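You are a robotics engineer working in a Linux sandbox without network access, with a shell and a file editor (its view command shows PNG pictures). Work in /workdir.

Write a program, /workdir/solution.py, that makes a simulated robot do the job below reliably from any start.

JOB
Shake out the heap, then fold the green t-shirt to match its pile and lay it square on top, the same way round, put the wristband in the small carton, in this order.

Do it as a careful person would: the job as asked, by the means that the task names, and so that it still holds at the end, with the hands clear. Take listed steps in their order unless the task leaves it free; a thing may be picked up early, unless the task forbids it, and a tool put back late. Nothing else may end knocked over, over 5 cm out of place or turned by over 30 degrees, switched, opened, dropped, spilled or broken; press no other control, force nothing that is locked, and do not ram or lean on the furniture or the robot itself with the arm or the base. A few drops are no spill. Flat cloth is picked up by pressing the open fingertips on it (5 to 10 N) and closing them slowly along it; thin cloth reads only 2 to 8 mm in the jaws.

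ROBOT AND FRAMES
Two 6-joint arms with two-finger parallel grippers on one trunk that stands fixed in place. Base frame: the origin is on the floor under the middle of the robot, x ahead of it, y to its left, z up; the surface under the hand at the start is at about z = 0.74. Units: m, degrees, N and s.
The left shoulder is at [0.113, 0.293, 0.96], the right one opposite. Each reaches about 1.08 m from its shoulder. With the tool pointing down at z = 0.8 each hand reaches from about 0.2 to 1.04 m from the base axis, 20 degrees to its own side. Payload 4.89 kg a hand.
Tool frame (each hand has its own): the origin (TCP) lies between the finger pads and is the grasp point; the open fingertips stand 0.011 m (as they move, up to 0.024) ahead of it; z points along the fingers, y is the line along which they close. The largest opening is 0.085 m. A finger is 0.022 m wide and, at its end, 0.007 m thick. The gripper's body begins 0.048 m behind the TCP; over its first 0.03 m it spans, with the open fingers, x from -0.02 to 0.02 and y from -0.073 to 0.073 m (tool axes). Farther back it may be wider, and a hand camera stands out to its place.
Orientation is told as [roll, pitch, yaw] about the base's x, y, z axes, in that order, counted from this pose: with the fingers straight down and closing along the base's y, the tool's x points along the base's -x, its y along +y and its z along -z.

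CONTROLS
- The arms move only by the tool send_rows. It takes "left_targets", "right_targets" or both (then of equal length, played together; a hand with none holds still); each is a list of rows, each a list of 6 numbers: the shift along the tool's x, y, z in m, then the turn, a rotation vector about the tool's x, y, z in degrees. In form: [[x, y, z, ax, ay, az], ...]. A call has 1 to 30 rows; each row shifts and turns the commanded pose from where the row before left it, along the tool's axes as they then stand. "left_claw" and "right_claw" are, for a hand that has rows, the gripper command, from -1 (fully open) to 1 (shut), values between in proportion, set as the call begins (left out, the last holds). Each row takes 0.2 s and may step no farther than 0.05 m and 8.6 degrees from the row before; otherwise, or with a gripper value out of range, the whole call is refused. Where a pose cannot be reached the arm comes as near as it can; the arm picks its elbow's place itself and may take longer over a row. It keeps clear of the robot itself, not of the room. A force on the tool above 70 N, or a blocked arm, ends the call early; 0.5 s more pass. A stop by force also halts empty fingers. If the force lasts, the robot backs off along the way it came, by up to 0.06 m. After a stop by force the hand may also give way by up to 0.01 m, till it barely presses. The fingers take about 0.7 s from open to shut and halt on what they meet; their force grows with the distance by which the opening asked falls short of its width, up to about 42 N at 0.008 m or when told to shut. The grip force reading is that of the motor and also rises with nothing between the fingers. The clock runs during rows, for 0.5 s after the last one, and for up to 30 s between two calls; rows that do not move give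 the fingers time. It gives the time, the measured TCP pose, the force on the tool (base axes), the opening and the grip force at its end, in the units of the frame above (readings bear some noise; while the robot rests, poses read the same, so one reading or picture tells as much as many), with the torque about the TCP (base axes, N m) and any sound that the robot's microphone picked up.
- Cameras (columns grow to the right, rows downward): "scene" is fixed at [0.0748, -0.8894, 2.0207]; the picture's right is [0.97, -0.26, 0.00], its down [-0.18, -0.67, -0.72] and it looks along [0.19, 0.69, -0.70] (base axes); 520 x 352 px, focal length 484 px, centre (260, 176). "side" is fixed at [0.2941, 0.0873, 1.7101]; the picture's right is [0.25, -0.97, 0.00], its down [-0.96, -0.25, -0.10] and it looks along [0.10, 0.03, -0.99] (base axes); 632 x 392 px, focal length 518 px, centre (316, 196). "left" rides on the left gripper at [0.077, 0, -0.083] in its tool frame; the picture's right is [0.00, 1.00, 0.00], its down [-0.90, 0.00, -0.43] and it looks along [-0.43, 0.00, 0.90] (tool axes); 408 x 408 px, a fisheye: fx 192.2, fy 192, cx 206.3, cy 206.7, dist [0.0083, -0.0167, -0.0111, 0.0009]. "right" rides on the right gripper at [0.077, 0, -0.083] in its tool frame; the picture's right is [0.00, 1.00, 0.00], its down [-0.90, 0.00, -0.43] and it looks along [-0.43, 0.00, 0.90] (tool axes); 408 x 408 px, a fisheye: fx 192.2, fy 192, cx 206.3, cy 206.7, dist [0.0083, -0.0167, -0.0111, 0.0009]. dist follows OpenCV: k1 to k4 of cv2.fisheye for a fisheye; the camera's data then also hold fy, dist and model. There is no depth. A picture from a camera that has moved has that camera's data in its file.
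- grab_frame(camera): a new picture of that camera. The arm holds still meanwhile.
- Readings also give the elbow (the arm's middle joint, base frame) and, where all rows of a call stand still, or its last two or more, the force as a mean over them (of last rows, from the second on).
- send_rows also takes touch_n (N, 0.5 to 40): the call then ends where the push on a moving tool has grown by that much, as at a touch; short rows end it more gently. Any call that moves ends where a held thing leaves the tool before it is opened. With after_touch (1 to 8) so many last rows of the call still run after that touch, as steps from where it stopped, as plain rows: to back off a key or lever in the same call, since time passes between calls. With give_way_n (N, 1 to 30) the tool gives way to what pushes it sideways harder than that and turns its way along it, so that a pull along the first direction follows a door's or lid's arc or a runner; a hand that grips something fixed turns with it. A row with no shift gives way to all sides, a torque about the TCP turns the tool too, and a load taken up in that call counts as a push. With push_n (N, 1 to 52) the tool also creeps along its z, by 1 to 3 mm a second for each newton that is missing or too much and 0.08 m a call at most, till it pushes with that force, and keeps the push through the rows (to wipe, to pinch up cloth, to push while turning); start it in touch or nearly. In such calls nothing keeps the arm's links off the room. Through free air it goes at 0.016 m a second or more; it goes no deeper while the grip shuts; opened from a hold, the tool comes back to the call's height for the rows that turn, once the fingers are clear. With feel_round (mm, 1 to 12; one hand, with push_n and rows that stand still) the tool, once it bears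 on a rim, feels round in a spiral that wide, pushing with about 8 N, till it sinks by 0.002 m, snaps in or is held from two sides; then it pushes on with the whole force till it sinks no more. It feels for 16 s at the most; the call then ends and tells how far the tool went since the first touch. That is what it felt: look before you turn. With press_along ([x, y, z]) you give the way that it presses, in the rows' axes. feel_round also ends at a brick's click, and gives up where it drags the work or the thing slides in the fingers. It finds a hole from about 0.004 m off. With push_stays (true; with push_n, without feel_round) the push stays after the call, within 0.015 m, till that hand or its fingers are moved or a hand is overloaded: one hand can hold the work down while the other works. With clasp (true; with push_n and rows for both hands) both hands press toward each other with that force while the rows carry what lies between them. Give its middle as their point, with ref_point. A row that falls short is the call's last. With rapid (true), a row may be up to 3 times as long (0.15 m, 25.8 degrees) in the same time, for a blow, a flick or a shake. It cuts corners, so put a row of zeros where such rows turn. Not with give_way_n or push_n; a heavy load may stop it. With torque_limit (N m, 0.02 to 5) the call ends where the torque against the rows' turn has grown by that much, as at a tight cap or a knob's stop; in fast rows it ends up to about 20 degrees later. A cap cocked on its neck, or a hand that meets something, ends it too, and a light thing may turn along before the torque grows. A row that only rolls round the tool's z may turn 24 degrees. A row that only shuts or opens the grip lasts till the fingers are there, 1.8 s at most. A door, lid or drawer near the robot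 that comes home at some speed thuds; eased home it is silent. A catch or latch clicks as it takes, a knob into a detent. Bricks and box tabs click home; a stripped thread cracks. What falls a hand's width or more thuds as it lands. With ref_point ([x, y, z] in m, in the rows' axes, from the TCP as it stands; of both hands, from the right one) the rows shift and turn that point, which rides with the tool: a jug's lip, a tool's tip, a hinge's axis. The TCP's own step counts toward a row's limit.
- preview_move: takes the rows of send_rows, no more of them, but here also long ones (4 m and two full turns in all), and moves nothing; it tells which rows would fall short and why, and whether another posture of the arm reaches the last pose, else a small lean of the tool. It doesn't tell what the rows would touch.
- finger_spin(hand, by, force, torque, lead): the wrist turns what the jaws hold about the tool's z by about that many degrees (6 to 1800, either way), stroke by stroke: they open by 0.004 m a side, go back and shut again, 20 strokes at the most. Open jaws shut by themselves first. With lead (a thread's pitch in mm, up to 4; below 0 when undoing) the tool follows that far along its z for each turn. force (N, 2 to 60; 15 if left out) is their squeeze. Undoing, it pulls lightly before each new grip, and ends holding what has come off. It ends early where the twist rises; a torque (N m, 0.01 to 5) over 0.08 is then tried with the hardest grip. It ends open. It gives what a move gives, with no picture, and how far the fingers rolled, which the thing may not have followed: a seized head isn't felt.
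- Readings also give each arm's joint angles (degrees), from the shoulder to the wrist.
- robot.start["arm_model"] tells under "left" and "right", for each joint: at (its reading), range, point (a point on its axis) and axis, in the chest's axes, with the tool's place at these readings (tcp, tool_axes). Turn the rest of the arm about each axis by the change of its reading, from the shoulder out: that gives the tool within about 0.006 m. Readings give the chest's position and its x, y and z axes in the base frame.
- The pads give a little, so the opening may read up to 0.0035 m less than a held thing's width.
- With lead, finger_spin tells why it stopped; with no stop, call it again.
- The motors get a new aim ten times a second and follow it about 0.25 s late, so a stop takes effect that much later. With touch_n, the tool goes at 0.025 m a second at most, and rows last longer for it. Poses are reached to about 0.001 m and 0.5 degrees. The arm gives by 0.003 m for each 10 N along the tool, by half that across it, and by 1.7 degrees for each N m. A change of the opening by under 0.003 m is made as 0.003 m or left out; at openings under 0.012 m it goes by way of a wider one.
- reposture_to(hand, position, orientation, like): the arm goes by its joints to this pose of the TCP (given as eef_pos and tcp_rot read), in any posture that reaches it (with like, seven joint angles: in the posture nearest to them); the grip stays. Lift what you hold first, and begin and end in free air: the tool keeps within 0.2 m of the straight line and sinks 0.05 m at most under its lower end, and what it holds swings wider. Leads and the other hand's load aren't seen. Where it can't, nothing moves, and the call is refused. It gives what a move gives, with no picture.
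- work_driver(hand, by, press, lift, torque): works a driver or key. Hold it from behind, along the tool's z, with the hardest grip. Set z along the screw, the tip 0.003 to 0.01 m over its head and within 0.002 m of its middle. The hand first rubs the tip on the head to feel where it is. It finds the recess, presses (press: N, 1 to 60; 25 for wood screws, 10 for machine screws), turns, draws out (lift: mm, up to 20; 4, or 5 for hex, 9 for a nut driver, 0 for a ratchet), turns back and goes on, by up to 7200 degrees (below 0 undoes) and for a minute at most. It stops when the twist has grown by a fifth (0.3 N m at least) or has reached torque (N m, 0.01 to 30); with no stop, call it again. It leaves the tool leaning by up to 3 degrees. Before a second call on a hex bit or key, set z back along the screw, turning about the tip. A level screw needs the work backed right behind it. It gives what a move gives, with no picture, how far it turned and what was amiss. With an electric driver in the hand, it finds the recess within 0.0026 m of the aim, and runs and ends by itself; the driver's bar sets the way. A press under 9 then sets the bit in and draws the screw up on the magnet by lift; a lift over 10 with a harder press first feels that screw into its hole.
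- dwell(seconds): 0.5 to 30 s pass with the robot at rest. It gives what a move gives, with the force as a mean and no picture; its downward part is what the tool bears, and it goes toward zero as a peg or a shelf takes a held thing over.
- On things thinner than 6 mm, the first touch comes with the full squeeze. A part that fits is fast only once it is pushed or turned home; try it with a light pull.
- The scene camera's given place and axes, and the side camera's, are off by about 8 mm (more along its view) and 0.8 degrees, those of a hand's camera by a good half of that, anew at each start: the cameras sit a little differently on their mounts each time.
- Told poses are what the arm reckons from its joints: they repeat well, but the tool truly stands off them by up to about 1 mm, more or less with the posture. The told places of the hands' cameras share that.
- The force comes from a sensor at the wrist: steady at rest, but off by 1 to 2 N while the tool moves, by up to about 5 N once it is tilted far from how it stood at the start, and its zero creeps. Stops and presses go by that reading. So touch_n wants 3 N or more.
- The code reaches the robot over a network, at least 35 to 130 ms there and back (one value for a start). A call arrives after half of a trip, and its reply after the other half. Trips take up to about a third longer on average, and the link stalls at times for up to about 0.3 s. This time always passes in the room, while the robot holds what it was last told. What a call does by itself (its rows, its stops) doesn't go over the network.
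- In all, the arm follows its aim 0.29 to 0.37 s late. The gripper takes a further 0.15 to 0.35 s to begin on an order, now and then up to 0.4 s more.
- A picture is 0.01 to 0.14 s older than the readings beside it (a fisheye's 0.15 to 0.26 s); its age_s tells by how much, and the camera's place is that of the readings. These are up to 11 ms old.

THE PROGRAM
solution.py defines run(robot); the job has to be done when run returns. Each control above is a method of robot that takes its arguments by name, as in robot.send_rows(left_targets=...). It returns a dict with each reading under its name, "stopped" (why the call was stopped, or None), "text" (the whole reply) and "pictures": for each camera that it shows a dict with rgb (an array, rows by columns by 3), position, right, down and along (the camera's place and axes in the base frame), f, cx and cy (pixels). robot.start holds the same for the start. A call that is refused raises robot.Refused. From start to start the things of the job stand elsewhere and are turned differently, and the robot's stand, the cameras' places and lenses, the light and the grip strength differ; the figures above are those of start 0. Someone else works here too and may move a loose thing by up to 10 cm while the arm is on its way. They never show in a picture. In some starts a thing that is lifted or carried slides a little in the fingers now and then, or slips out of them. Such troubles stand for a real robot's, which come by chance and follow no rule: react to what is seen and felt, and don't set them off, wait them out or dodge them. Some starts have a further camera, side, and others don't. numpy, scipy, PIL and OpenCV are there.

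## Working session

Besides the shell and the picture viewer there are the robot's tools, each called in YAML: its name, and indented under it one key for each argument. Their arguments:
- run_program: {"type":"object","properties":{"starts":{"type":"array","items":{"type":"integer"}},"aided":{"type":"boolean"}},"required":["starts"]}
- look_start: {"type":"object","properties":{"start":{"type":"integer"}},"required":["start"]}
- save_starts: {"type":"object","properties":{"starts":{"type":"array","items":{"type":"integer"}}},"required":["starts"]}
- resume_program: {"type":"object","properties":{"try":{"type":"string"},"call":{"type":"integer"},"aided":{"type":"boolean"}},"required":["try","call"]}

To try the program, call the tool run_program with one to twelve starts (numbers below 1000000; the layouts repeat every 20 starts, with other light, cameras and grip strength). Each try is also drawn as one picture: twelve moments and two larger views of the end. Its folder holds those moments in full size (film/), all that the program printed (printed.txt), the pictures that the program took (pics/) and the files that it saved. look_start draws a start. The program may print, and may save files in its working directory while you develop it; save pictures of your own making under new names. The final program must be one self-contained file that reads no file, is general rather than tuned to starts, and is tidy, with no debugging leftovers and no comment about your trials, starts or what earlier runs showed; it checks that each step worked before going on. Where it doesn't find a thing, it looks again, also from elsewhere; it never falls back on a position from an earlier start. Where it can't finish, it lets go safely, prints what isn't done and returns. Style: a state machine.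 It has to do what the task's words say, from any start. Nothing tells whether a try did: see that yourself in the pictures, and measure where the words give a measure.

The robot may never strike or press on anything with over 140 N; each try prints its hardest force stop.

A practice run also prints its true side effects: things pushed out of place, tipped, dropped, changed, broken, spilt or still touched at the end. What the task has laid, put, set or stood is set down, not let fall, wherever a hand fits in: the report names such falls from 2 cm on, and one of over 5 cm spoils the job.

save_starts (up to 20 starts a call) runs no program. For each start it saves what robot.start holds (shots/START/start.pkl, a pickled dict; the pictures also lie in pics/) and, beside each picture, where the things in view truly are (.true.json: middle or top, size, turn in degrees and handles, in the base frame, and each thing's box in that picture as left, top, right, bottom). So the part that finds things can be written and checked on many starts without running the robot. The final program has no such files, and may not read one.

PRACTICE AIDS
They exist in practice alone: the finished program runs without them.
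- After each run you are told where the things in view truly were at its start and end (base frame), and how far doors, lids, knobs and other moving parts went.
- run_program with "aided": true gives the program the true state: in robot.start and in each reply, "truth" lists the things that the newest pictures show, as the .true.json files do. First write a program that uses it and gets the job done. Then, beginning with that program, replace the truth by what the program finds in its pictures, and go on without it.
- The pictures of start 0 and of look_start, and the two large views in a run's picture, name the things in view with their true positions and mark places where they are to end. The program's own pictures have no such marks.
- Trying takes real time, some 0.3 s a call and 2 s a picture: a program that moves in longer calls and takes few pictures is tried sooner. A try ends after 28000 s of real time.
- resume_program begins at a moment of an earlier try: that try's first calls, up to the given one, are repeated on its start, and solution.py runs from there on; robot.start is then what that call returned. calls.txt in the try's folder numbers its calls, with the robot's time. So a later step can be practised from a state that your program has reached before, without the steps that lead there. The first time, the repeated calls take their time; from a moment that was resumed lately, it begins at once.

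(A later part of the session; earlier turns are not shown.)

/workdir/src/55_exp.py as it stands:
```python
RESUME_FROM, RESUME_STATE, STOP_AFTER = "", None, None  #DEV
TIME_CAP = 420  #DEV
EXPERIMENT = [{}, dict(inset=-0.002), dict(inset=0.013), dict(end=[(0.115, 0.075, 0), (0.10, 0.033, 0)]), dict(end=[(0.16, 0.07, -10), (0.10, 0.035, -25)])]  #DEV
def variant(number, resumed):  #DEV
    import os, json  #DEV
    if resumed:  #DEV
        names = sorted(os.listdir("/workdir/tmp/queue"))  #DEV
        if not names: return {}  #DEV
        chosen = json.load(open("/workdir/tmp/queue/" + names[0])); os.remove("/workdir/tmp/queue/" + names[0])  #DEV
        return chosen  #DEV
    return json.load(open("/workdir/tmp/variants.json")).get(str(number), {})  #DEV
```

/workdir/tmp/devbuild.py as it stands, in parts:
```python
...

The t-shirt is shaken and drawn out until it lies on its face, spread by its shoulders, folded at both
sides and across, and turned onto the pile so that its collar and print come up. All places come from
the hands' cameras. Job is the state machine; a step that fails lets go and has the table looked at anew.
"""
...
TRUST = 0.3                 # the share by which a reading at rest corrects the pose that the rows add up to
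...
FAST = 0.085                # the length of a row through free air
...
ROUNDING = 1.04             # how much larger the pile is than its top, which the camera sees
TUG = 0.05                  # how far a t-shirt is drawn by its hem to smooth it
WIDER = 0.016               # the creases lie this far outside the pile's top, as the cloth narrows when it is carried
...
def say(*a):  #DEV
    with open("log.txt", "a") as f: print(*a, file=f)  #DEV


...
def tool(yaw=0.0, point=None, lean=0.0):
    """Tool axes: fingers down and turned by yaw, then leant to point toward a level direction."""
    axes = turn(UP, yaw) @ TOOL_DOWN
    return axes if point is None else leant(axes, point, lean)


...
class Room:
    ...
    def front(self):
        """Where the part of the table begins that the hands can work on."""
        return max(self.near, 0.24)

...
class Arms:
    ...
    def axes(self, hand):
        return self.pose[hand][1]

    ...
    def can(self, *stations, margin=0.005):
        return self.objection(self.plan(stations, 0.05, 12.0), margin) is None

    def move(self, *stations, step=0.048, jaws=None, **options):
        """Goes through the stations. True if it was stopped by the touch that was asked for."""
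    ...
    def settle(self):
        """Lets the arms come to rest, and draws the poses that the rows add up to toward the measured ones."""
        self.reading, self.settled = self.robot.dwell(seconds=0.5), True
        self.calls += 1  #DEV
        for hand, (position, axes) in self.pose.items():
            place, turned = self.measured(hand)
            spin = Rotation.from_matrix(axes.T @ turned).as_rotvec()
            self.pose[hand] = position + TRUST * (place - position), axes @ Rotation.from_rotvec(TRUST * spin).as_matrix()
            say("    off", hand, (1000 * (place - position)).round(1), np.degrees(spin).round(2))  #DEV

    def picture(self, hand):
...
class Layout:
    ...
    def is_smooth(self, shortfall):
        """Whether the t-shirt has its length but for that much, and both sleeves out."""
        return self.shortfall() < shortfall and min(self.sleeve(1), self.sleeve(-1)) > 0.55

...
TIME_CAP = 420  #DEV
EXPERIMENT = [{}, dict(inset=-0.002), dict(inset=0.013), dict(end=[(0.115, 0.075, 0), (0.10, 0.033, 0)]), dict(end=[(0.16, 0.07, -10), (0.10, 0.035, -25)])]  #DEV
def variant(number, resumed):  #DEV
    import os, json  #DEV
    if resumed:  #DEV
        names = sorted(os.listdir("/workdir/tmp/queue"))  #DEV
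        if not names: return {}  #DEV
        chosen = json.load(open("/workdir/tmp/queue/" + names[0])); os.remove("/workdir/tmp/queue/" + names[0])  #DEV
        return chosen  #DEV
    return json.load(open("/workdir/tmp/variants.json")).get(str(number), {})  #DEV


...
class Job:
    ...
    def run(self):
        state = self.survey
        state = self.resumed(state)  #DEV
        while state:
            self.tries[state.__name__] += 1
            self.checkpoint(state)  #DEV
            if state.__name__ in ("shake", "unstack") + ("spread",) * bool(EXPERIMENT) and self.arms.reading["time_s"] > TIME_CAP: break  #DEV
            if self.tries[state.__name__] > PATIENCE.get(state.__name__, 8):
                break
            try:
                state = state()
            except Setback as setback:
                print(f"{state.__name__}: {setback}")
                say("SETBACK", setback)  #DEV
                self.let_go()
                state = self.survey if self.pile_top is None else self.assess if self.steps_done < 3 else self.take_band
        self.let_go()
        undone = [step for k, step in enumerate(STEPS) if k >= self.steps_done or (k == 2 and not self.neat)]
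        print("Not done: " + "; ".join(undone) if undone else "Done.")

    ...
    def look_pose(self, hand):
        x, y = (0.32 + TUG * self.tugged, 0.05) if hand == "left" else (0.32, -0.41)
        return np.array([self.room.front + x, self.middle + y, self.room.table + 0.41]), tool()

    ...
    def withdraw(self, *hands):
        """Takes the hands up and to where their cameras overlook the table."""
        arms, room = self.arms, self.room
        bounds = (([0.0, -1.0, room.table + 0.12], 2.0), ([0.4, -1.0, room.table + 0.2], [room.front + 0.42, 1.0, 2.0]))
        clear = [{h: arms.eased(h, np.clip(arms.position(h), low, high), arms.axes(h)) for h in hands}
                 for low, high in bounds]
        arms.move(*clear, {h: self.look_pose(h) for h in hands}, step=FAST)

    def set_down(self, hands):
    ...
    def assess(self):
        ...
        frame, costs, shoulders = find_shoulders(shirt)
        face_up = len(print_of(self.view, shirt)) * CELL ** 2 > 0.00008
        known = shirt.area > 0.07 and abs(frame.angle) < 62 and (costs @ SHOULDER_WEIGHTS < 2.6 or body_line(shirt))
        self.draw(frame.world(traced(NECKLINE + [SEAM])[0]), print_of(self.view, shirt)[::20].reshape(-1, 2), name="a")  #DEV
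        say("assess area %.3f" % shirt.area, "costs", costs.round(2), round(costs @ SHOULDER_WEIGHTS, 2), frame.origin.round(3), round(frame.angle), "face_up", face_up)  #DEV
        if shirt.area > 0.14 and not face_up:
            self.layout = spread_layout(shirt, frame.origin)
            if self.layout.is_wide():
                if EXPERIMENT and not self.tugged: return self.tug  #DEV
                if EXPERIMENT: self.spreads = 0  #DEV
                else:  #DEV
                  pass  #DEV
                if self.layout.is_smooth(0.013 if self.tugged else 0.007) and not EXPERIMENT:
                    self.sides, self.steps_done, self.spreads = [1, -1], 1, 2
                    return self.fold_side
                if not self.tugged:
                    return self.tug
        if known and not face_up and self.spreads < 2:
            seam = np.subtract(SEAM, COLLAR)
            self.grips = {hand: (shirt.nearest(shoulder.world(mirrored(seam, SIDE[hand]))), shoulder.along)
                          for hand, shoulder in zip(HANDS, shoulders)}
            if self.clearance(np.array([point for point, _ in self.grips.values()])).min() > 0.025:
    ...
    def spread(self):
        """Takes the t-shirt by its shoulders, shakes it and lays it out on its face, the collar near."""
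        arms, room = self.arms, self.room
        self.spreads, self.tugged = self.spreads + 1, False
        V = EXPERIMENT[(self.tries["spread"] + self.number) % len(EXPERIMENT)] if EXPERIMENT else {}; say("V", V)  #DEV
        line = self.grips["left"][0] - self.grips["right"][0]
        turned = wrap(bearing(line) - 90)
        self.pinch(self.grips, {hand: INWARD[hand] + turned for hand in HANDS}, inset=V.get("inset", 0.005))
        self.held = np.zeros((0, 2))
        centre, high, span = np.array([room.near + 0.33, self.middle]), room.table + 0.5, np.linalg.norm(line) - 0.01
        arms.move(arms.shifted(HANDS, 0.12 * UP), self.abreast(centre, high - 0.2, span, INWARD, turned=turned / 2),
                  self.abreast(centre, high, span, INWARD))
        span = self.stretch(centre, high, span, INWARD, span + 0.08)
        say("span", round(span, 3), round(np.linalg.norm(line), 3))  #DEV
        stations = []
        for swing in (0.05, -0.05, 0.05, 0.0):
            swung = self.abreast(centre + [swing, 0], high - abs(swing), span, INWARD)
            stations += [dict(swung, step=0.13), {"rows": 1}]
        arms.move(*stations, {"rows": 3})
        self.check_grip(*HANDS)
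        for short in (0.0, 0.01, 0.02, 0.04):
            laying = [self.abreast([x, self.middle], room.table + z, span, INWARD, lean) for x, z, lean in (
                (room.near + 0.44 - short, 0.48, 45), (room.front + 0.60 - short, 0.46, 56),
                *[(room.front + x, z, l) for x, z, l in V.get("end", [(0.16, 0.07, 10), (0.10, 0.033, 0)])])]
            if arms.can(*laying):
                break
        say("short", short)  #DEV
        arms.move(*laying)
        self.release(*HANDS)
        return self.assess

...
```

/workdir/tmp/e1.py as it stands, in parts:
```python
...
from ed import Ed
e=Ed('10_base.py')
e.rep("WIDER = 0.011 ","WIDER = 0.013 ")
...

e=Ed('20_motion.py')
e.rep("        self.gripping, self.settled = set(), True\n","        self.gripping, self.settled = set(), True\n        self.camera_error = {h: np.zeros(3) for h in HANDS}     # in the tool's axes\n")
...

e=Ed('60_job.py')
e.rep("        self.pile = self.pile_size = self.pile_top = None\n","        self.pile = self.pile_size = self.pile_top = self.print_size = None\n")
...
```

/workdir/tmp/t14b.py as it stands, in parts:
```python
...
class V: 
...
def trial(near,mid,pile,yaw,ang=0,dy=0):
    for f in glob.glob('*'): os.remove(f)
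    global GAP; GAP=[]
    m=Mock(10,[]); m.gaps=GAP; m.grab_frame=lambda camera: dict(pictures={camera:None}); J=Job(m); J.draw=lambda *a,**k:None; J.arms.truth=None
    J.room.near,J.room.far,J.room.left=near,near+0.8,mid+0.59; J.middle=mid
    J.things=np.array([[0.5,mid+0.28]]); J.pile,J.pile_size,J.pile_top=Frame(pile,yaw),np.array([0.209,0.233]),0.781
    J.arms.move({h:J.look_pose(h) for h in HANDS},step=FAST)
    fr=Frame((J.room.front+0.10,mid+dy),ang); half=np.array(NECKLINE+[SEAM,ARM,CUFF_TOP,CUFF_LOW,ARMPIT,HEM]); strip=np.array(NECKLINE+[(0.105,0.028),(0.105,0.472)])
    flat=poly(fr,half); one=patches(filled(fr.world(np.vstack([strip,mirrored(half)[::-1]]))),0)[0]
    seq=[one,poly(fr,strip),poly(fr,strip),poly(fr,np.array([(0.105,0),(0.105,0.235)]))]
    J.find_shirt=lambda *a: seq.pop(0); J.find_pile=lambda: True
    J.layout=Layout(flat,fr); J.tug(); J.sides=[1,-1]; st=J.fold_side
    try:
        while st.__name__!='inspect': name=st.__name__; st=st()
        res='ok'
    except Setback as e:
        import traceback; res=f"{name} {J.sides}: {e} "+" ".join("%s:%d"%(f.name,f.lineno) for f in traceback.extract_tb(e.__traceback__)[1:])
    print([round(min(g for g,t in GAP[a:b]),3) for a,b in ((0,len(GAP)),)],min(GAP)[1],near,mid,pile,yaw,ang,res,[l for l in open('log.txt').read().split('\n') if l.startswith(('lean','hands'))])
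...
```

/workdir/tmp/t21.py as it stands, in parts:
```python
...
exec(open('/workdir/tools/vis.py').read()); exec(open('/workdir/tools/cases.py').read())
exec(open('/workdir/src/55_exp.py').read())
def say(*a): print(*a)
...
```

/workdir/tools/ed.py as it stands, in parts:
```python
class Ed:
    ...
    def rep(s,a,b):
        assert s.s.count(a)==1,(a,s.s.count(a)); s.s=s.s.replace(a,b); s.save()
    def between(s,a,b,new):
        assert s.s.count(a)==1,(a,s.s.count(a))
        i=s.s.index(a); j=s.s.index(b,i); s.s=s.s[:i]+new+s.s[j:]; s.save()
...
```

View /workdir/tmp/m.png

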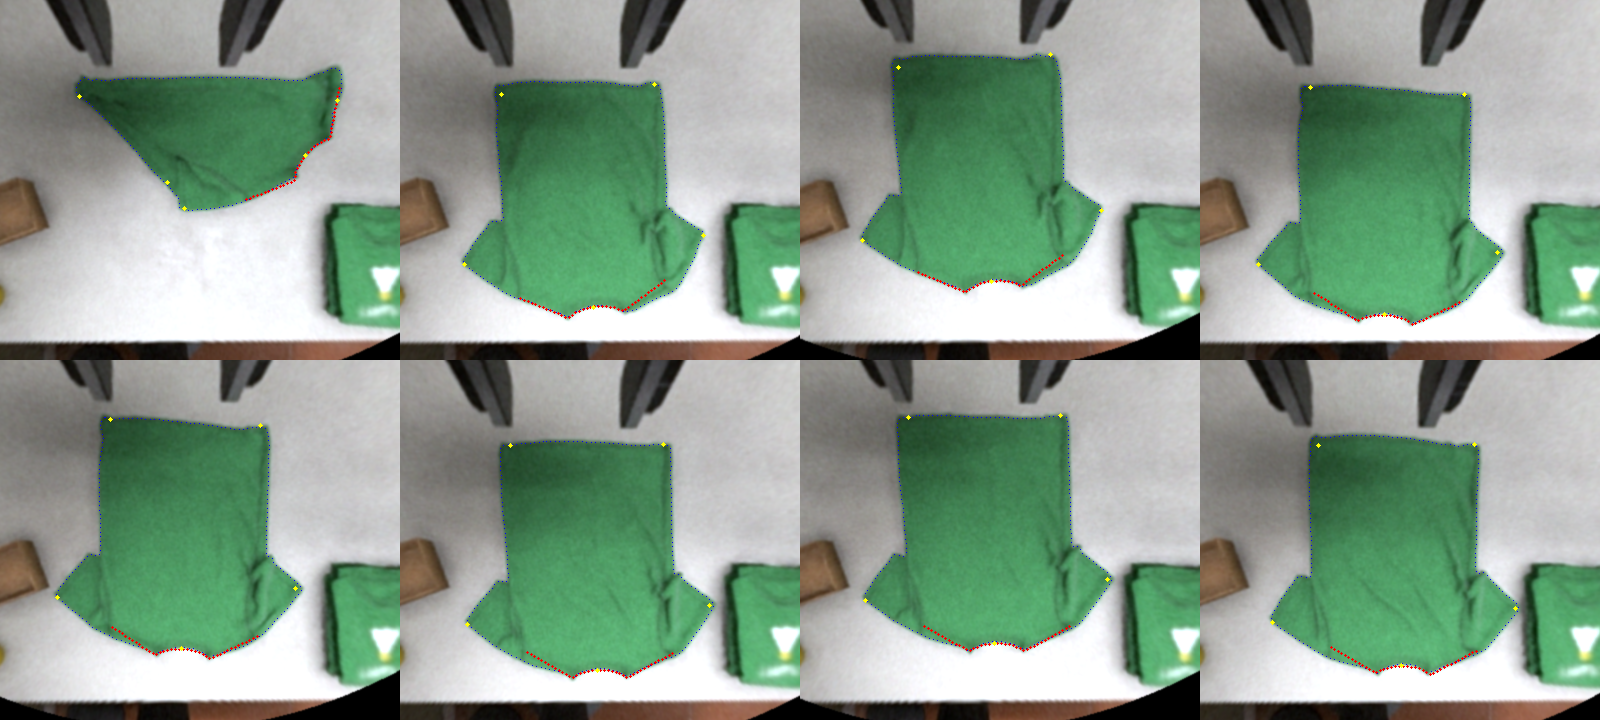

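```bash
cd /workdir; cat > tmp/e.py <<'E'
import sys; sys.path.insert(0,'tools')
from ed import Ed
e=Ed('60_job.py')
e.rep('''x, y = (0.32 + TUG * self.tugged, 0.05) if hand == "left" else (0.32, -0.41)
        return np.array([self.room.front + x, self.middle + y, self.room.table + 0.41]), tool()''',
'''y = self.middle + (0.05 if hand == "left" else -0.41)
        return np.array([self.room.front + 0.32, y, self.room.table + 0.41]), tool()''')
e.between('''                if EXPERIMENT and not self.tugged''','''                    self.sides, self.steps_done''','''                if self.layout.is_smooth(0.01 if self.tugged else 0.0):
''')
e.rep('''        V = EXPERIMENT[(self.tries["spread"] + self.number) % len(EXPERIMENT)] if EXPERIMENT else {}; say("V", V)  #DEV\n''','')
e.rep('inset=V.get("inset", 0.005))','inset=0.0)')
e.rep('''                *[(room.front + x, z, l) for x, z, l in V.get("end", [(0.16, 0.07, 10), (0.10, 0.033, 0)])])]''',
'''                (room.front + 0.16, 0.07, 10), (room.front + 0.10, 0.033, 0))]''')
e.rep(''' + ("spread",) * bool(EXPERIMENT)''','')
e=Ed('10_base.py'); e.rep('TUG = 0.05                  #','TUG = 0.035                 #')
e.rep('''The t-shirt is shaken and drawn out until it lies on its face, spread by its shoulders, folded at both
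sides and across, and turned onto the pile so that its collar and print come up. All places come from
the hands' cameras. Job is the state machine; a step that fails lets go and has the table looked at anew.''',
'''The t-shirt is shaken and drawn out until it lies on its face, spread by its shoulders, smoothed, folded at
both sides and across, and turned onto the pile so that its collar and print come up. All places come from
the hands' cameras. Job is the state machine; a step that fails lets go and has the table looked at anew.''')
e=Ed('20_motion.py')
e.rep('''            spin = Rotation.from_matrix(axes.T @ turned).as_rotvec()
            self.pose[hand] = position + TRUST * (place - position), axes @ Rotation.from_rotvec(TRUST * spin).as_matrix()
            say("    off", hand, (1000 * (place - position)).round(1), np.degrees(spin).round(2))  #DEV
''','''            spin = Rotation.from_rotvec(TRUST * Rotation.from_matrix(axes.T @ turned).as_rotvec())
            self.pose[hand] = position + TRUST * (place - position), axes @ spin.as_matrix()
''')
e=Ed('55_exp.py'); e.between('EXPERIMENT =','def variant',''); e.rep('420','600')
E
python tmp/e.py; grep -n EXPERIMENT src/*; python tools/build.py dev tmp/devbuild.py; sed -i 's/J.room.front+0.10,mid+dy/J.room.front+0.08,mid+dy/' tmp/t14b.py; (timeout 550 python tmp/t14b.py); grep -h "truth" runs/037_start1{61,66,75,77}/log.txt | grep -o "'neck': \[[^]]*\]" | awk 'NR%2==1' | head -30 | tr '\n' ' '
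```

```text
1422 lines
[np.float64(0.017)] (23, 4, [0.56, 0.01, 1.15]) 0.18 -0.04 (0.35, -0.429) 3 0 ok ["hands ('left', 'right') 45", "hands ('right', 'left') 45", 'lean 30']
[np.float64(0.017)] (23, 4, [0.56, 0.01, 1.15]) 0.18 -0.04 (0.363, -0.447) 7 0 ok ["hands ('left', 'right') 45", "hands ('right', 'left') 45", 'lean 25']
[np.float64(0.016)] (23, 4, [0.56, 0.01, 1.15]) 0.23 -0.045 (0.41, -0.46) 7 0 ok ["hands ('left', 'right') 45", "hands ('right', 'left') 45", 'lean 10']
[np.float64(0.017)] (23, 4, [0.56, 0.01, 1.15]) 0.18 -0.04 (0.365, -0.44) -5 0 ok ["hands ('left', 'right') 45", "hands ('right', 'left') 45", 'lean 20']
[np.float64(0.017)] (23, 4, [0.56, 0.01, 1.15]) 0.18 -0.04 (0.365, -0.44) 10 0 ok ["hands ('left', 'right') 45", "hands ('right', 'left') 45", 'lean 25']
[np.float64(0.02)] (23, 4, [0.56, 0.04, 1.15]) 0.23 -0.01 (0.44, -0.42) 26 0 ok ["hands ('left', 'right') 45", "hands ('right', 'left') 45", 'lean 10']
[np.float64(0.017)] (23, 4, [0.56, 0.01, 1.15]) 0.23 -0.04 (0.445, -0.455) -8 0 ok ["hands ('left', 'right') 45", "hands ('right', 'left') 45", 'lean 5']
[np.float64(0.021)] (23, 4, [0.6, 0.01, 1.15]) 0.285 -0.04 (0.475, -0.46) 0 0 ok ["hands ('left', 'right') 45", "hands ('right', 'left') 35", 'lean 5']
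[np.float64(0.019)] (35, 4, [0.6, 0.1, 1.15]) 0.285 0.055 (0.475, -0.35) 0 0 ok ["hands ('left', 'right') 45", "hands ('right', 'left') 45", 'lean 5']
[np.float64(0.016)] (23, 4, [0.6, 0.1, 1.15]) 0.285 0.055 (0.475, -0.35) 0 5 ok ["hands ('left', 'right') 35", "hands ('right', 'left') 45", 'lean 5']
[np.float64(0.014)] (35, 4, [0.6, 0.01, 1.15]) 0.285 -0.04 (0.475, -0.46) 0 -5 ok ["hands ('left', 'right') 45", "hands ('right', 'left') 25", 'lean 5']
'neck': [0.448, -0.052, 0.797] 'neck': [0.448, -0.052, 0.797] 'neck': [0.662, -0.052, 0.746] 'neck': [0.624, -0.034, 0.742] 'neck': [0.565, 0.066, 0.743] 'neck': [0.313, -0.027, 0.742] 'neck': [0.337, -0.015, 0.743] 'neck': [0.294, -0.058, 0.742] 'neck': [0.34, -0.059, 0.742] 'neck': [0.282, -0.037, 0.742] 'neck': [0.332, -0.039, 0.742] 'neck': [0.29, -0.047, 0.742] 'neck': [0.346, -0.047, 0.742] 'neck': [0.291, -0.067, 0.742] 'neck': [0.35, -0.063, 0.742] 'neck': [0.3, -0.024, 0.742] 'neck': [0.334, -0.022, 0.742] 'neck': [0.295, -0.056, 0.742] 'neck': [0.343, -0.055, 0.742] 'neck': [0.279, -0.042, 0.742] 'neck': [0.335, -0.042, 0.742] 'neck': [0.289, -0.023, 0.742] 'neck': [0.343, -0.024, 0.742] 'neck': [0.365, 0.013, 0.741] 'neck': [0.589, -0.245, 0.742] 'neck': [0.508, -0.231, 0.744] 'neck': [0.606, 0.13, 0.742] 'neck': [0.29, -0.046, 0.742] 'neck': [0.341, -0.042, 0.742] 'neck': [0.278, -0.03, 0.742] 
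```

```bash
cd /workdir; cat > tmp/e.py <<'E'
import sys; sys.path.insert(0,'tools')
from ed import Ed
e=Ed('60_job.py')
e.rep('''        arms.move(*clear, {h: self.look_pose(h) for h in hands}, step=FAST)
''','''        together, in_turn = [{h: self.look_pose(h) for h in hands}], [{h: self.look_pose(h)} for h in hands[::-1]]
        arms.move(*clear, *(together if arms.can(*clear, *together, margin=0.01) else in_turn), step=FAST)
''')
E
python tmp/e.py; python tools/build.py dev tmp/devbuild.py; sed -i 's/J.room.front+0.08,mid+dy/J.room.front+0.10,mid+dy/' tmp/t14b.py; (timeout 550 python tmp/t14b.py) ; cat tmp/dry.py | head -40
```

```text
1423 lines
[np.float64(0.017)] (24, 4, [0.56, 0.01, 1.15]) 0.18 -0.04 (0.35, -0.429) 3 0 ok ["hands ('left', 'right') 45", "hands ('right', 'left') 45", 'lean 30']
[np.float64(0.017)] (24, 4, [0.56, 0.01, 1.15]) 0.18 -0.04 (0.363, -0.447) 7 0 ok ["hands ('left', 'right') 45", "hands ('right', 'left') 45", 'lean 25']
[np.float64(0.016)] (24, 4, [0.56, 0.01, 1.15]) 0.23 -0.045 (0.41, -0.46) 7 0 ok ["hands ('left', 'right') 45", "hands ('right', 'left') 45", 'lean 10']
[np.float64(0.016)] (36, 4, [0.56, 0.01, 1.15]) 0.18 -0.04 (0.365, -0.44) -5 0 ok ["hands ('left', 'right') 45", "hands ('right', 'left') 45", 'lean 20']
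[np.float64(0.017)] (24, 4, [0.56, 0.01, 1.15]) 0.18 -0.04 (0.365, -0.44) 10 0 ok ["hands ('left', 'right') 45", "hands ('right', 'left') 45", 'lean 25']
[np.float64(0.02)] (24, 4, [0.56, 0.04, 1.15]) 0.23 -0.01 (0.44, -0.42) 26 0 ok ["hands ('left', 'right') 45", "hands ('right', 'left') 45", 'lean 10']
[np.float64(0.016)] (36, 4, [0.56, 0.01, 1.15]) 0.23 -0.04 (0.445, -0.455) -8 0 ok ["hands ('left', 'right') 45", "hands ('right', 'left') 45", 'lean 5']
[np.float64(0.012)] (36, 4, [0.6, 0.01, 1.15]) 0.285 -0.04 (0.475, -0.46) 0 0 ok ["hands ('left', 'right') 45", "hands ('right', 'left') 25", 'lean 5']
[np.float64(0.01)] (23, 3, [0.6, 0.11, 1.15]) 0.285 0.055 (0.475, -0.35) 0 0 ok ["hands ('left', 'right') 35", "hands ('right', 'left') 35", 'lean 5']
[np.float64(0.023)] (36, 3, [0.6, 0.1, 1.15]) 0.285 0.055 (0.475, -0.35) 0 5 ok ["hands ('right', 'left') 45", "hands ('right', 'left') 45", 'lean 5']
[np.float64(0.016)] (32, 3, [0.8, -0.11, 0.82]) 0.285 -0.04 (0.475, -0.46) 0 -5 fold_side []: the arms would meet fold_side:1203 turn_over:901 withdraw:787 move:287 ["hands ('left', 'right') 45", "hands ('right', 'left') 25"]
# kinematic dry run of shake / pull_apart / spread / unstack / band over extreme layouts
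import sys,os,glob; sys.path.insert(0,'/workdir/tools')
from mock import *
globals().update(G)
os.chdir('/workdir/tmp/mock')
def job(near,mid,left=None):
    m=Mock(10,[]); m.grab_frame=lambda camera: dict(pictures={camera:None}); J=Job(m); J.draw=lambda *a,**k:None; J.arms.truth=None; J.number=0
    J.room.near,J.room.far,J.room.left=near,near+0.8,left or mid+0.6; J.middle=mid
    J.pile,J.pile_size,J.pile_top=Frame((near+0.19,mid-0.41),0),np.array([0.209,0.233]),0.781; J.things=np.array([[near+0.1,mid+0.3]])
    J.arms.move({h:J.look_pose(h) for h in HANDS},step=FAST); return J
def line(near,mid,L): return lambda *a: patches(filled(np.array([near+0.47,mid-0.41])+np.array([[0,0],[0.05,0.2],[0.03,L],[-0.05,0.2]])),0)[0]
for near,mid,left in ((0.23,-0.034,0.54),(0.17,-0.05,0.54),(0.178,-0.055,0.53),(0.285,0.07,0.64),(0.295,-0.03,0.535)):
    out=[]
    for ang in (-60,-30,0,30,60):
      for dx in (0.2,0.3,0.42):
        J=job(near,mid,left); f=Frame(np.array([J.room.front+dx,mid])-0.13*heading(ang),ang)
        J.grips={h:(f.world(mirrored(SEAM,SIDE[h])),f.along) for h in HANDS}
        try: J.spread()
        except Setback as e: out.append(f'spread {ang} {dx}:{e}')
    for L in (0.42,0.5,0.58):
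        J=job(near,mid,left); J.find_shirt=line(near,mid,L); J.grips={'right':(np.array([near+0.25,mid]),heading(30))}
        try: J.shake()()
        except Setback as e: out.append(f'pull {L}:{e}')
    for dx in (0.03,0.15,0.35,0.55):
      for dy in (-0.25,0,0.15,0.25,0.32):
        bad=[]
        for ang in range(0,180,30):
            J=job(near,mid,left); J.find_shirt=line(near,mid,0.3); J.grips={'right':(np.array([near+dx,mid+dy]),heading(ang))}
            if not J.arms.can({'left':J.aside()},*descent(J.pinch_poses(J.grips,AHEAD),0.11),margin=0.015): bad.append(f'{ang}na'); continue
            try: J.shake()
            except Setback as e: bad.append(f'{ang}:{str(e)[4:30]}')
        if bad: out.append(f'shake {dx} {dy}: {bad}')
    J=job(near,mid,left); J.find_shirt=line(near,mid,0.3); J.arms.holds=lambda h: True
    try: J.unstack()
    except Setback as e: out.append(f'un:{e}')
    print(near,mid); print('\n'.join('   '+o for o in out))
```

```bash
cd /workdir; cat > tmp/e.py <<'E'
import sys; sys.path.insert(0,'tools')
from ed import Ed
e=Ed('20_motion.py')
e.rep('''        """Where the part of the table begins that the hands can work on."""
        return max(self.near, 0.24)''','''        """Where the work is laid out from: the table's near edge, as far as the arms work well there."""
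        return max(self.near - 0.015, 0.24)''')
E
python tmp/e.py; python tools/build.py dev tmp/devbuild.py; sed -i 's/J.room.front+0.10,mid+dy/J.room.front+0.09,mid+dy/' tmp/t14b.py; (timeout 550 python tmp/t14b.py > tmp/o1.txt &  timeout 550 python tmp/dry.py > tmp/o2.txt; wait); cat tmp/o1.txt tmp/o2.txt | cut -c1-220; python tools/build.py dev
```

```text
1423 lines
[np.float64(0.01)] (23, 4, [0.56, 0.01, 1.15]) 0.18 -0.04 (0.35, -0.429) 3 0 ok ["hands ('left', 'right') 45", "hands ('right', 'left') 45", 'lean 30']
[np.float64(0.01)] (23, 4, [0.56, 0.01, 1.15]) 0.18 -0.04 (0.363, -0.447) 7 0 ok ["hands ('left', 'right') 45", "hands ('right', 'left') 45", 'lean 25']
[np.float64(0.023)] (24, 4, [0.56, 0.01, 1.15]) 0.23 -0.045 (0.41, -0.46) 7 0 ok ["hands ('left', 'right') 45", "hands ('right', 'left') 45", 'lean 10']
[np.float64(0.01)] (23, 4, [0.56, 0.01, 1.15]) 0.18 -0.04 (0.365, -0.44) -5 0 ok ["hands ('left', 'right') 45", "hands ('right', 'left') 45", 'lean 20']
[np.float64(0.01)] (23, 4, [0.56, 0.01, 1.15]) 0.18 -0.04 (0.365, -0.44) 10 0 ok ["hands ('left', 'right') 45", "hands ('right', 'left') 45", 'lean 25']
[np.float64(0.012)] (23, 4, [0.56, 0.04, 1.15]) 0.23 -0.01 (0.44, -0.42) 26 0 ok ["hands ('left', 'right') 45", "hands ('right', 'left') 45", 'lean 10']
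[np.float64(0.01)] (23, 4, [0.56, 0.01, 1.15]) 0.23 -0.04 (0.445, -0.455) -8 0 ok ["hands ('left', 'right') 45", "hands ('right', 'left') 45", 'lean 5']
[np.float64(0.015)] (23, 4, [0.59, 0.01, 1.15]) 0.285 -0.04 (0.475, -0.46) 0 0 ok ["hands ('left', 'right') 45", "hands ('right', 'left') 45", 'lean 5']
[np.float64(0.012)] (35, 4, [0.59, 0.11, 1.15]) 0.285 0.055 (0.475, -0.35) 0 0 ok ["hands ('left', 'right') 45", "hands ('right', 'left') 45", 'lean 5']
[np.float64(0.023)] (35, 4, [0.59, 0.1, 1.15]) 0.285 0.055 (0.475, -0.35) 0 5 ok ["hands ('right', 'left') 45", "hands ('right', 'left') 45", 'lean 5']
[np.float64(0.011)] (36, 4, [0.59, 0.01, 1.15]) 0.285 -0.04 (0.475, -0.46) 0 -5 ok ["hands ('left', 'right') 45", "hands ('right', 'left') 25", 'lean 5']
0.23 -0.034
   shake 0.03 0.32: ['90na']
   shake 0.15 0.32: ['30:arms would meet', '60:arms would meet']
   shake 0.35 0.32: ['0na', '30na', '60na', '90na', '120na', '150na']
   shake 0.55 0.32: ['90:arms would meet']
   un:the cloth was missed
0.17 -0.05
   shake 0.03 0.25: ['0na', '30na', '60na', '90na', '120na', '150na']
   shake 0.03 0.32: ['0na', '30na', '60na', '90na', '120na', '150na']
   shake 0.35 0.32: ['0na', '30na', '60na', '90na', '120na', '150na']
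   shake 0.55 0.32: ['90:arms would meet']
   un:the cloth was missed
0.178 -0.055
   shake 0.03 0.25: ['30na', '60na', '90na', '120na', '150na']
   shake 0.03 0.32: ['0na', '30na', '60na', '90na', '120na', '150na']
   shake 0.35 0.32: ['0na', '30na', '60na', '90na', '120na', '150na']
   shake 0.55 0.32: ['90:arms would meet']
   un:the cloth was missed
0.285 0.07
   shake 0.35 0.25: ['90na']
   shake 0.55 0.25: ['0na', "30:right hand can't reach [0.", "60:right hand can't reach [0.", '90na', '120na']
   shake 0.55 0.32: ['0na', '30na', '60na', '90na', '120na', '150na']
   un:the cloth was missed
0.295 -0.03
   shake 0.15 0.32: ['0:arms would meet', '30:arms would meet', '60:arms would meet', '90:arms would meet', '120:arms would meet']
   shake 0.35 0.32: ['0:arms would meet', '30na', '60na', '90na', '120na', '150na']
   shake 0.55 0.25: ["0:right hand can't reach [0."]
   shake 0.55 0.32: ['0na', '90na']
   un:the cloth was missed
1423 lines
```

run_program:
  starts: [175,177,165,162,173,170,163,232,161,174,179,160]
  aided: true

```text
start 175: the program ran to its end; ended at 398 s after 226 calls; force stops 0; side effects: none; picture: runs/038_start175/film.png
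truly, at the start (base frame, m): green t-shirt middle [0.424, -0.02, 0.775], its own corners (two of the hem, then the upper outer ends) [[0.343, -0.015, 0.742], [0.419, 0.003, 0.741], [0.441, -0.118, 0.741], [0.363, 0.053, 0.743]], the middle of its top edge [0.515, -0.073, 0.741], 17% lying open; wristband middle [0.335, 0.302, 0.765], turned -119.0 degrees; band carton top [0.47, 0.353, 0.744], turned -71.0 degrees; small carton middle [0.47, 0.353, 0.765], turned -71.0 degrees
truly, at the end (base frame, m): green t-shirt middle [0.357, -0.431, 0.797], its own corners (two of the hem, then the upper outer ends) [[0.428, -0.4, 0.796], [0.439, -0.493, 0.791], [0.412, -0.441, 0.785], [0.391, -0.414, 0.804]], the middle of its top edge [0.492, -0.457, 0.771], 29% lying open; wristband middle [0.471, 0.354, 0.769], turned -97.0 degrees; band carton top [0.47, 0.353, 0.744], turned -71.0 degrees; folded green t-shirt middle [0.365, -0.432, 0.771], turned -95.0 degrees; folded green t-shirt middle [0.374, -0.434, 0.75], turned -98.0 degrees
Done.

start 177: the program ran to its end; ended at 354 s after 197 calls; force stops 0; side effects: none; picture: runs/038_start177/film.png
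truly, at the start (base frame, m): green t-shirt middle [0.406, -0.04, 0.775], its own corners (two of the hem, then the upper outer ends) [[0.487, -0.045, 0.742], [0.411, -0.063, 0.741], [0.389, 0.058, 0.741], [0.467, -0.113, 0.743]], the middle of its top edge [0.315, 0.013, 0.741], 17% lying open; wristband middle [0.319, 0.274, 0.765], turned -84.0 degrees; band carton top [0.432, 0.293, 0.744], turned -81.0 degrees; small carton middle [0.432, 0.293, 0.765], turned -81.0 degrees
truly, at the end (base frame, m): green t-shirt middle [0.332, -0.427, 0.796], its own corners (two of the hem, then the upper outer ends) [[0.416, -0.359, 0.783], [0.426, -0.465, 0.793], [0.383, -0.477, 0.8], [0.354, -0.425, 0.789]], the middle of its top edge [0.467, -0.414, 0.783], 30% lying open; wristband middle [0.432, 0.295, 0.769], turned -75.0 degrees; band carton top [0.432, 0.293, 0.744], turned -81.0 degrees; folded green t-shirt middle [0.35, -0.429, 0.771], turned -87.0 degrees; folded green t-shirt middle [0.361, -0.423, 0.75], turned -89.0 degrees
Done.

start 165: the program ran to its end; ended at 574 s after 297 calls; force stops 0; side effects: none; picture: runs/038_start165/film.png
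truly, at the start (base frame, m): green t-shirt middle [0.405, -0.018, 0.777], its own corners (two of the hem, then the upper outer ends) [[0.393, 0.05, 0.742], [0.423, 0.005, 0.742], [0.415, -0.129, 0.741], [0.342, -0.004, 0.745]], the middle of its top edge [0.398, -0.052, 0.797], 16% lying open; wristband middle [0.314, 0.281, 0.765], turned -94.0 degrees; band carton top [0.472, 0.359, 0.744], turned -110.0 degrees; small carton middle [0.472, 0.359, 0.765], turned -110.0 degrees
truly, at the end (base frame, m): green t-shirt middle [0.351, -0.452, 0.798], its own corners (two of the hem, then the upper outer ends) [[0.421, -0.38, 0.787], [0.416, -0.495, 0.787], [0.391, -0.474, 0.804], [0.421, -0.449, 0.798]], the middle of its top edge [0.496, -0.449, 0.772], 29% lying open; wristband middle [0.472, 0.362, 0.769], turned -115.0 degrees; band carton top [0.472, 0.359, 0.744], turned -110.0 degrees; folded green t-shirt middle [0.363, -0.447, 0.771], turned -83.0 degrees; folded green t-shirt middle [0.375, -0.437, 0.75], turned -86.0 degrees
inspect: the t-shirt does not lie neatly on the pile and is done again
Done.

start 162: the program ran to its end; ended at 261 s after 150 calls; force stops 0; side effects: none; picture: runs/038_start162/film.png
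truly, at the start (base frame, m): green t-shirt middle [0.505, -0.018, 0.777], its own corners (two of the hem, then the upper outer ends) [[0.493, 0.05, 0.742], [0.523, 0.005, 0.742], [0.515, -0.129, 0.741], [0.442, -0.004, 0.745]], the middle of its top edge [0.498, -0.052, 0.797], 16% lying open; wristband middle [0.443, 0.319, 0.765], turned -102.0 degrees; band carton top [0.557, 0.323, 0.744], turned -104.0 degrees; small carton middle [0.557, 0.323, 0.765], turned -104.0 degrees
truly, at the end (base frame, m): green t-shirt middle [0.462, -0.445, 0.797], its own corners (two of the hem, then the upper outer ends) [[0.54, -0.389, 0.787], [0.56, -0.491, 0.789], [0.495, -0.448, 0.8], [0.498, -0.453, 0.816]], the middle of its top edge [0.595, -0.416, 0.78], 30% lying open; wristband middle [0.558, 0.323, 0.769], turned -116.0 degrees; band carton top [0.557, 0.323, 0.744], turned -104.0 degrees; folded green t-shirt middle [0.474, -0.447, 0.771], turned -81.0 degrees; folded green t-shirt middle [0.486, -0.435, 0.75], turned -83.0 degrees
Done.

start 173: the program ran to its end; ended at 251 s after 152 calls; force stops 0; side effects: none; picture: runs/038_start173/film.png
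truly, at the start (base frame, m): green t-shirt middle [0.505, 0.082, 0.777], its own corners (two of the hem, then the upper outer ends) [[0.493, 0.15, 0.742], [0.523, 0.105, 0.742], [0.515, -0.029, 0.741], [0.442, 0.096, 0.745]], the middle of its top edge [0.498, 0.048, 0.797], 16% lying open; wristband middle [0.38, 0.408, 0.765], turned -78.0 degrees; band carton top [0.533, 0.443, 0.744], turned -75.0 degrees; small carton middle [0.533, 0.443, 0.765], turned -75.0 degrees
truly, at the end (base frame, m): green t-shirt middle [0.432, -0.335, 0.797], its own corners (two of the hem, then the upper outer ends) [[0.513, -0.293, 0.787], [0.518, -0.38, 0.783], [0.479, -0.323, 0.808], [0.491, -0.354, 0.801]], the middle of its top edge [0.569, -0.338, 0.783], 29% lying open; wristband middle [0.534, 0.444, 0.769], turned -61.0 degrees; band carton top [0.533, 0.443, 0.744], turned -75.0 degrees; folded green t-shirt middle [0.447, -0.336, 0.771], turned -94.0 degrees; folded green t-shirt middle [0.456, -0.336, 0.75], turned -96.0 degrees
Done.

start 170: the program ran to its end; ended at 610 s after 327 calls; force stops 0; side effects: none; picture: runs/038_start170/film.png
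truly, at the start (base frame, m): green t-shirt middle [0.474, -0.02, 0.775], its own corners (two of the hem, then the upper outer ends) [[0.393, -0.015, 0.742], [0.469, 0.003, 0.741], [0.491, -0.118, 0.741], [0.413, 0.053, 0.743]], the middle of its top edge [0.565, -0.073, 0.741], 17% lying open; wristband middle [0.32, 0.301, 0.765], turned -91.0 degrees; band carton top [0.501, 0.357, 0.744], turned -61.0 degrees; small carton middle [0.501, 0.357, 0.765], turned -61.0 degrees
truly, at the end (base frame, m): green t-shirt middle [0.399, -0.468, 0.797], its own corners (two of the hem, then the upper outer ends) [[0.487, -0.412, 0.786], [0.491, -0.474, 0.79], [0.459, -0.445, 0.809], [0.449, -0.496, 0.813]], the middle of its top edge [0.528, -0.448, 0.783], 28% lying open; wristband middle [0.501, 0.355, 0.769], turned -64.0 degrees; band carton top [0.501, 0.357, 0.744], turned -61.0 degrees; folded green t-shirt middle [0.411, -0.461, 0.771], turned -84.0 degrees; folded green t-shirt middle [0.423, -0.452, 0.75], turned -86.0 degrees
Done.

start 163: the program ran to its end; ended at 596 s after 316 calls; force stops 0; side effects: none; picture: runs/038_start163/film.png
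truly, at the start (base frame, m): green t-shirt middle [0.475, -0.042, 0.777], its own corners (two of the hem, then the upper outer ends) [[0.487, -0.11, 0.742], [0.457, -0.065, 0.742], [0.465, 0.069, 0.741], [0.538, -0.056, 0.745]], the middle of its top edge [0.482, -0.008, 0.797], 16% lying open; wristband middle [0.331, 0.339, 0.765], turned -94.0 degrees; band carton top [0.493, 0.296, 0.744], turned -70.0 degrees; small carton middle [0.493, 0.296, 0.765], turned -70.0 degrees
truly, at the end (base frame, m): green t-shirt middle [0.382, -0.438, 0.798], its own corners (two of the hem, then the upper outer ends) [[0.47, -0.367, 0.791], [0.459, -0.48, 0.797], [0.429, -0.474, 0.798], [0.444, -0.47, 0.811]], the middle of its top edge [0.519, -0.427, 0.772], 28% lying open; wristband middle [0.494, 0.296, 0.769], turned -74.0 degrees; band carton top [0.493, 0.296, 0.744], turned -70.0 degrees; folded green t-shirt middle [0.39, -0.433, 0.771], turned -91.0 degrees; folded green t-shirt middle [0.4, -0.43, 0.75], turned -93.0 degrees
shake: stopped in row 1 (right hand): the held thing left the tool; the commanded pose is now the measured one
Done.

start 232: the program ran to its end; ended at 295 s after 172 calls; force stops 0; side effects: none; picture: runs/038_start232/film.png
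truly, at the start (base frame, m): green t-shirt middle [0.475, -0.042, 0.777], its own corners (two of the hem, then the upper outer ends) [[0.487, -0.11, 0.742], [0.457, -0.065, 0.742], [0.465, 0.069, 0.741], [0.538, -0.056, 0.745]], the middle of its top edge [0.482, -0.008, 0.797], 16% lying open; wristband middle [0.349, 0.336, 0.765], turned -121.0 degrees; band carton top [0.512, 0.328, 0.744], turned -77.0 degrees; small carton middle [0.512, 0.328, 0.765], turned -77.0 degrees
truly, at the end (base frame, m): green t-shirt middle [0.397, -0.437, 0.794], its own corners (two of the hem, then the upper outer ends) [[0.475, -0.368, 0.794], [0.505, -0.476, 0.796], [0.434, -0.407, 0.787], [0.455, -0.452, 0.793]], the middle of its top edge [0.522, -0.427, 0.784], 29% lying open; wristband middle [0.513, 0.326, 0.769], turned -108.0 degrees; band carton top [0.512, 0.328, 0.744], turned -77.0 degrees; folded green t-shirt middle [0.415, -0.44, 0.771], turned -88.0 degrees; folded green t-shirt middle [0.424, -0.435, 0.75], turned -90.0 degrees
shake: the cloth was missed
Done.

start 161: the program ran to its end; ended at 240 s after 139 calls; force stops 0; side effects: none; picture: runs/038_start161/film.png
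truly, at the start (base frame, m): green t-shirt middle [0.455, -0.018, 0.777], its own corners (two of the hem, then the upper outer ends) [[0.443, 0.05, 0.742], [0.473, 0.005, 0.742], [0.465, -0.129, 0.741], [0.392, -0.004, 0.745]], the middle of its top edge [0.448, -0.052, 0.797], 16% lying open; wristband middle [0.364, 0.278, 0.765], turned -113.0 degrees; band carton top [0.516, 0.341, 0.744], turned -110.0 degrees; small carton middle [0.516, 0.341, 0.765], turned -110.0 degrees
truly, at the end (base frame, m): green t-shirt middle [0.412, -0.434, 0.798], its own corners (two of the hem, then the upper outer ends) [[0.484, -0.367, 0.792], [0.497, -0.481, 0.786], [0.45, -0.393, 0.79], [0.468, -0.428, 0.803]], the middle of its top edge [0.542, -0.402, 0.783], 30% lying open; wristband middle [0.516, 0.344, 0.769], turned -130.0 degrees; band carton top [0.516, 0.341, 0.744], turned -110.0 degrees; folded green t-shirt middle [0.425, -0.43, 0.771], turned -75.0 degrees; folded green t-shirt middle [0.435, -0.417, 0.75], turned -78.0 degrees
Done.

start 174: the program ran to its end; ended at 224 s after 135 calls; force stops 0; side effects: none; picture: runs/038_start174/film.png
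truly, at the start (base frame, m): green t-shirt middle [0.475, -0.042, 0.777], its own corners (two of the hem, then the upper outer ends) [[0.487, -0.11, 0.742], [0.457, -0.065, 0.742], [0.465, 0.069, 0.741], [0.538, -0.056, 0.745]], the middle of its top edge [0.482, -0.008, 0.797], 16% lying open; wristband middle [0.321, 0.316, 0.765], turned -97.0 degrees; band carton top [0.481, 0.329, 0.744], turned -65.0 degrees; small carton middle [0.481, 0.329, 0.765], turned -65.0 degrees
truly, at the end (base frame, m): green t-shirt middle [0.424, -0.421, 0.797], its own corners (two of the hem, then the upper outer ends) [[0.511, -0.37, 0.787], [0.489, -0.48, 0.803], [0.442, -0.453, 0.81], [0.467, -0.431, 0.804]], the middle of its top edge [0.555, -0.435, 0.783], 30% lying open; wristband middle [0.483, 0.329, 0.769], turned -72.0 degrees; band carton top [0.481, 0.329, 0.744], turned -65.0 degrees; folded green t-shirt middle [0.439, -0.42, 0.771], turned -97.0 degrees; folded green t-shirt middle [0.449, -0.424, 0.75], turned -100.0 degrees
Done.

start 179: the program ran to its end; ended at 401 s after 219 calls; force stops 0; side effects: none; picture: runs/038_start179/film.png
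truly, at the start (base frame, m): green t-shirt middle [0.474, -0.02, 0.775], its own corners (two of the hem, then the upper outer ends) [[0.393, -0.015, 0.742], [0.469, 0.003, 0.741], [0.491, -0.118, 0.741], [0.413, 0.053, 0.743]], the middle of its top edge [0.565, -0.073, 0.741], 17% lying open; wristband middle [0.317, 0.274, 0.765], turned -70.0 degrees; band carton top [0.472, 0.297, 0.744], turned -125.0 degrees; small carton middle [0.472, 0.297, 0.765], turned -125.0 degrees
truly, at the end (base frame, m): green t-shirt middle [0.417, -0.461, 0.795], its own corners (two of the hem, then the upper outer ends) [[0.513, -0.431, 0.789], [0.498, -0.516, 0.796], [0.466, -0.483, 0.787], [0.438, -0.437, 0.8]], the middle of its top edge [0.548, -0.463, 0.783], 29% lying open; wristband middle [0.474, 0.295, 0.769], turned -105.0 degrees; band carton top [0.472, 0.297, 0.744], turned -125.0 degrees; folded green t-shirt middle [0.43, -0.462, 0.771], turned -95.0 degrees; folded green t-shirt middle [0.44, -0.464, 0.75], turned -98.0 degrees
Done.

start 160: the program ran to its end; ended at 241 s after 138 calls; force stops 0; side effects: none; picture: runs/038_start160/film.png
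truly, at the start (base frame, m): green t-shirt middle [0.455, -0.018, 0.777], its own corners (two of the hem, then the upper outer ends) [[0.443, 0.05, 0.742], [0.473, 0.005, 0.742], [0.465, -0.129, 0.741], [0.392, -0.004, 0.745]], the middle of its top edge [0.448, -0.052, 0.797], 16% lying open; wristband middle [0.353, 0.311, 0.765], turned -90.0 degrees; band carton top [0.466, 0.366, 0.744], turned -90.0 degrees; small carton middle [0.466, 0.366, 0.765], turned -90.0 degrees
truly, at the end (base frame, m): green t-shirt middle [0.425, -0.448, 0.798], its own corners (two of the hem, then the upper outer ends) [[0.506, -0.415, 0.791], [0.492, -0.517, 0.789], [0.467, -0.428, 0.788], [0.472, -0.482, 0.809]], the middle of its top edge [0.561, -0.463, 0.783], 29% lying open; wristband middle [0.467, 0.367, 0.769], turned -90.0 degrees; band carton top [0.466, 0.366, 0.744], turned -90.0 degrees; folded green t-shirt middle [0.445, -0.455, 0.771], turned -98.0 degrees; folded green t-shirt middle [0.455, -0.459, 0.75], turned -101.0 degrees
Done.
```

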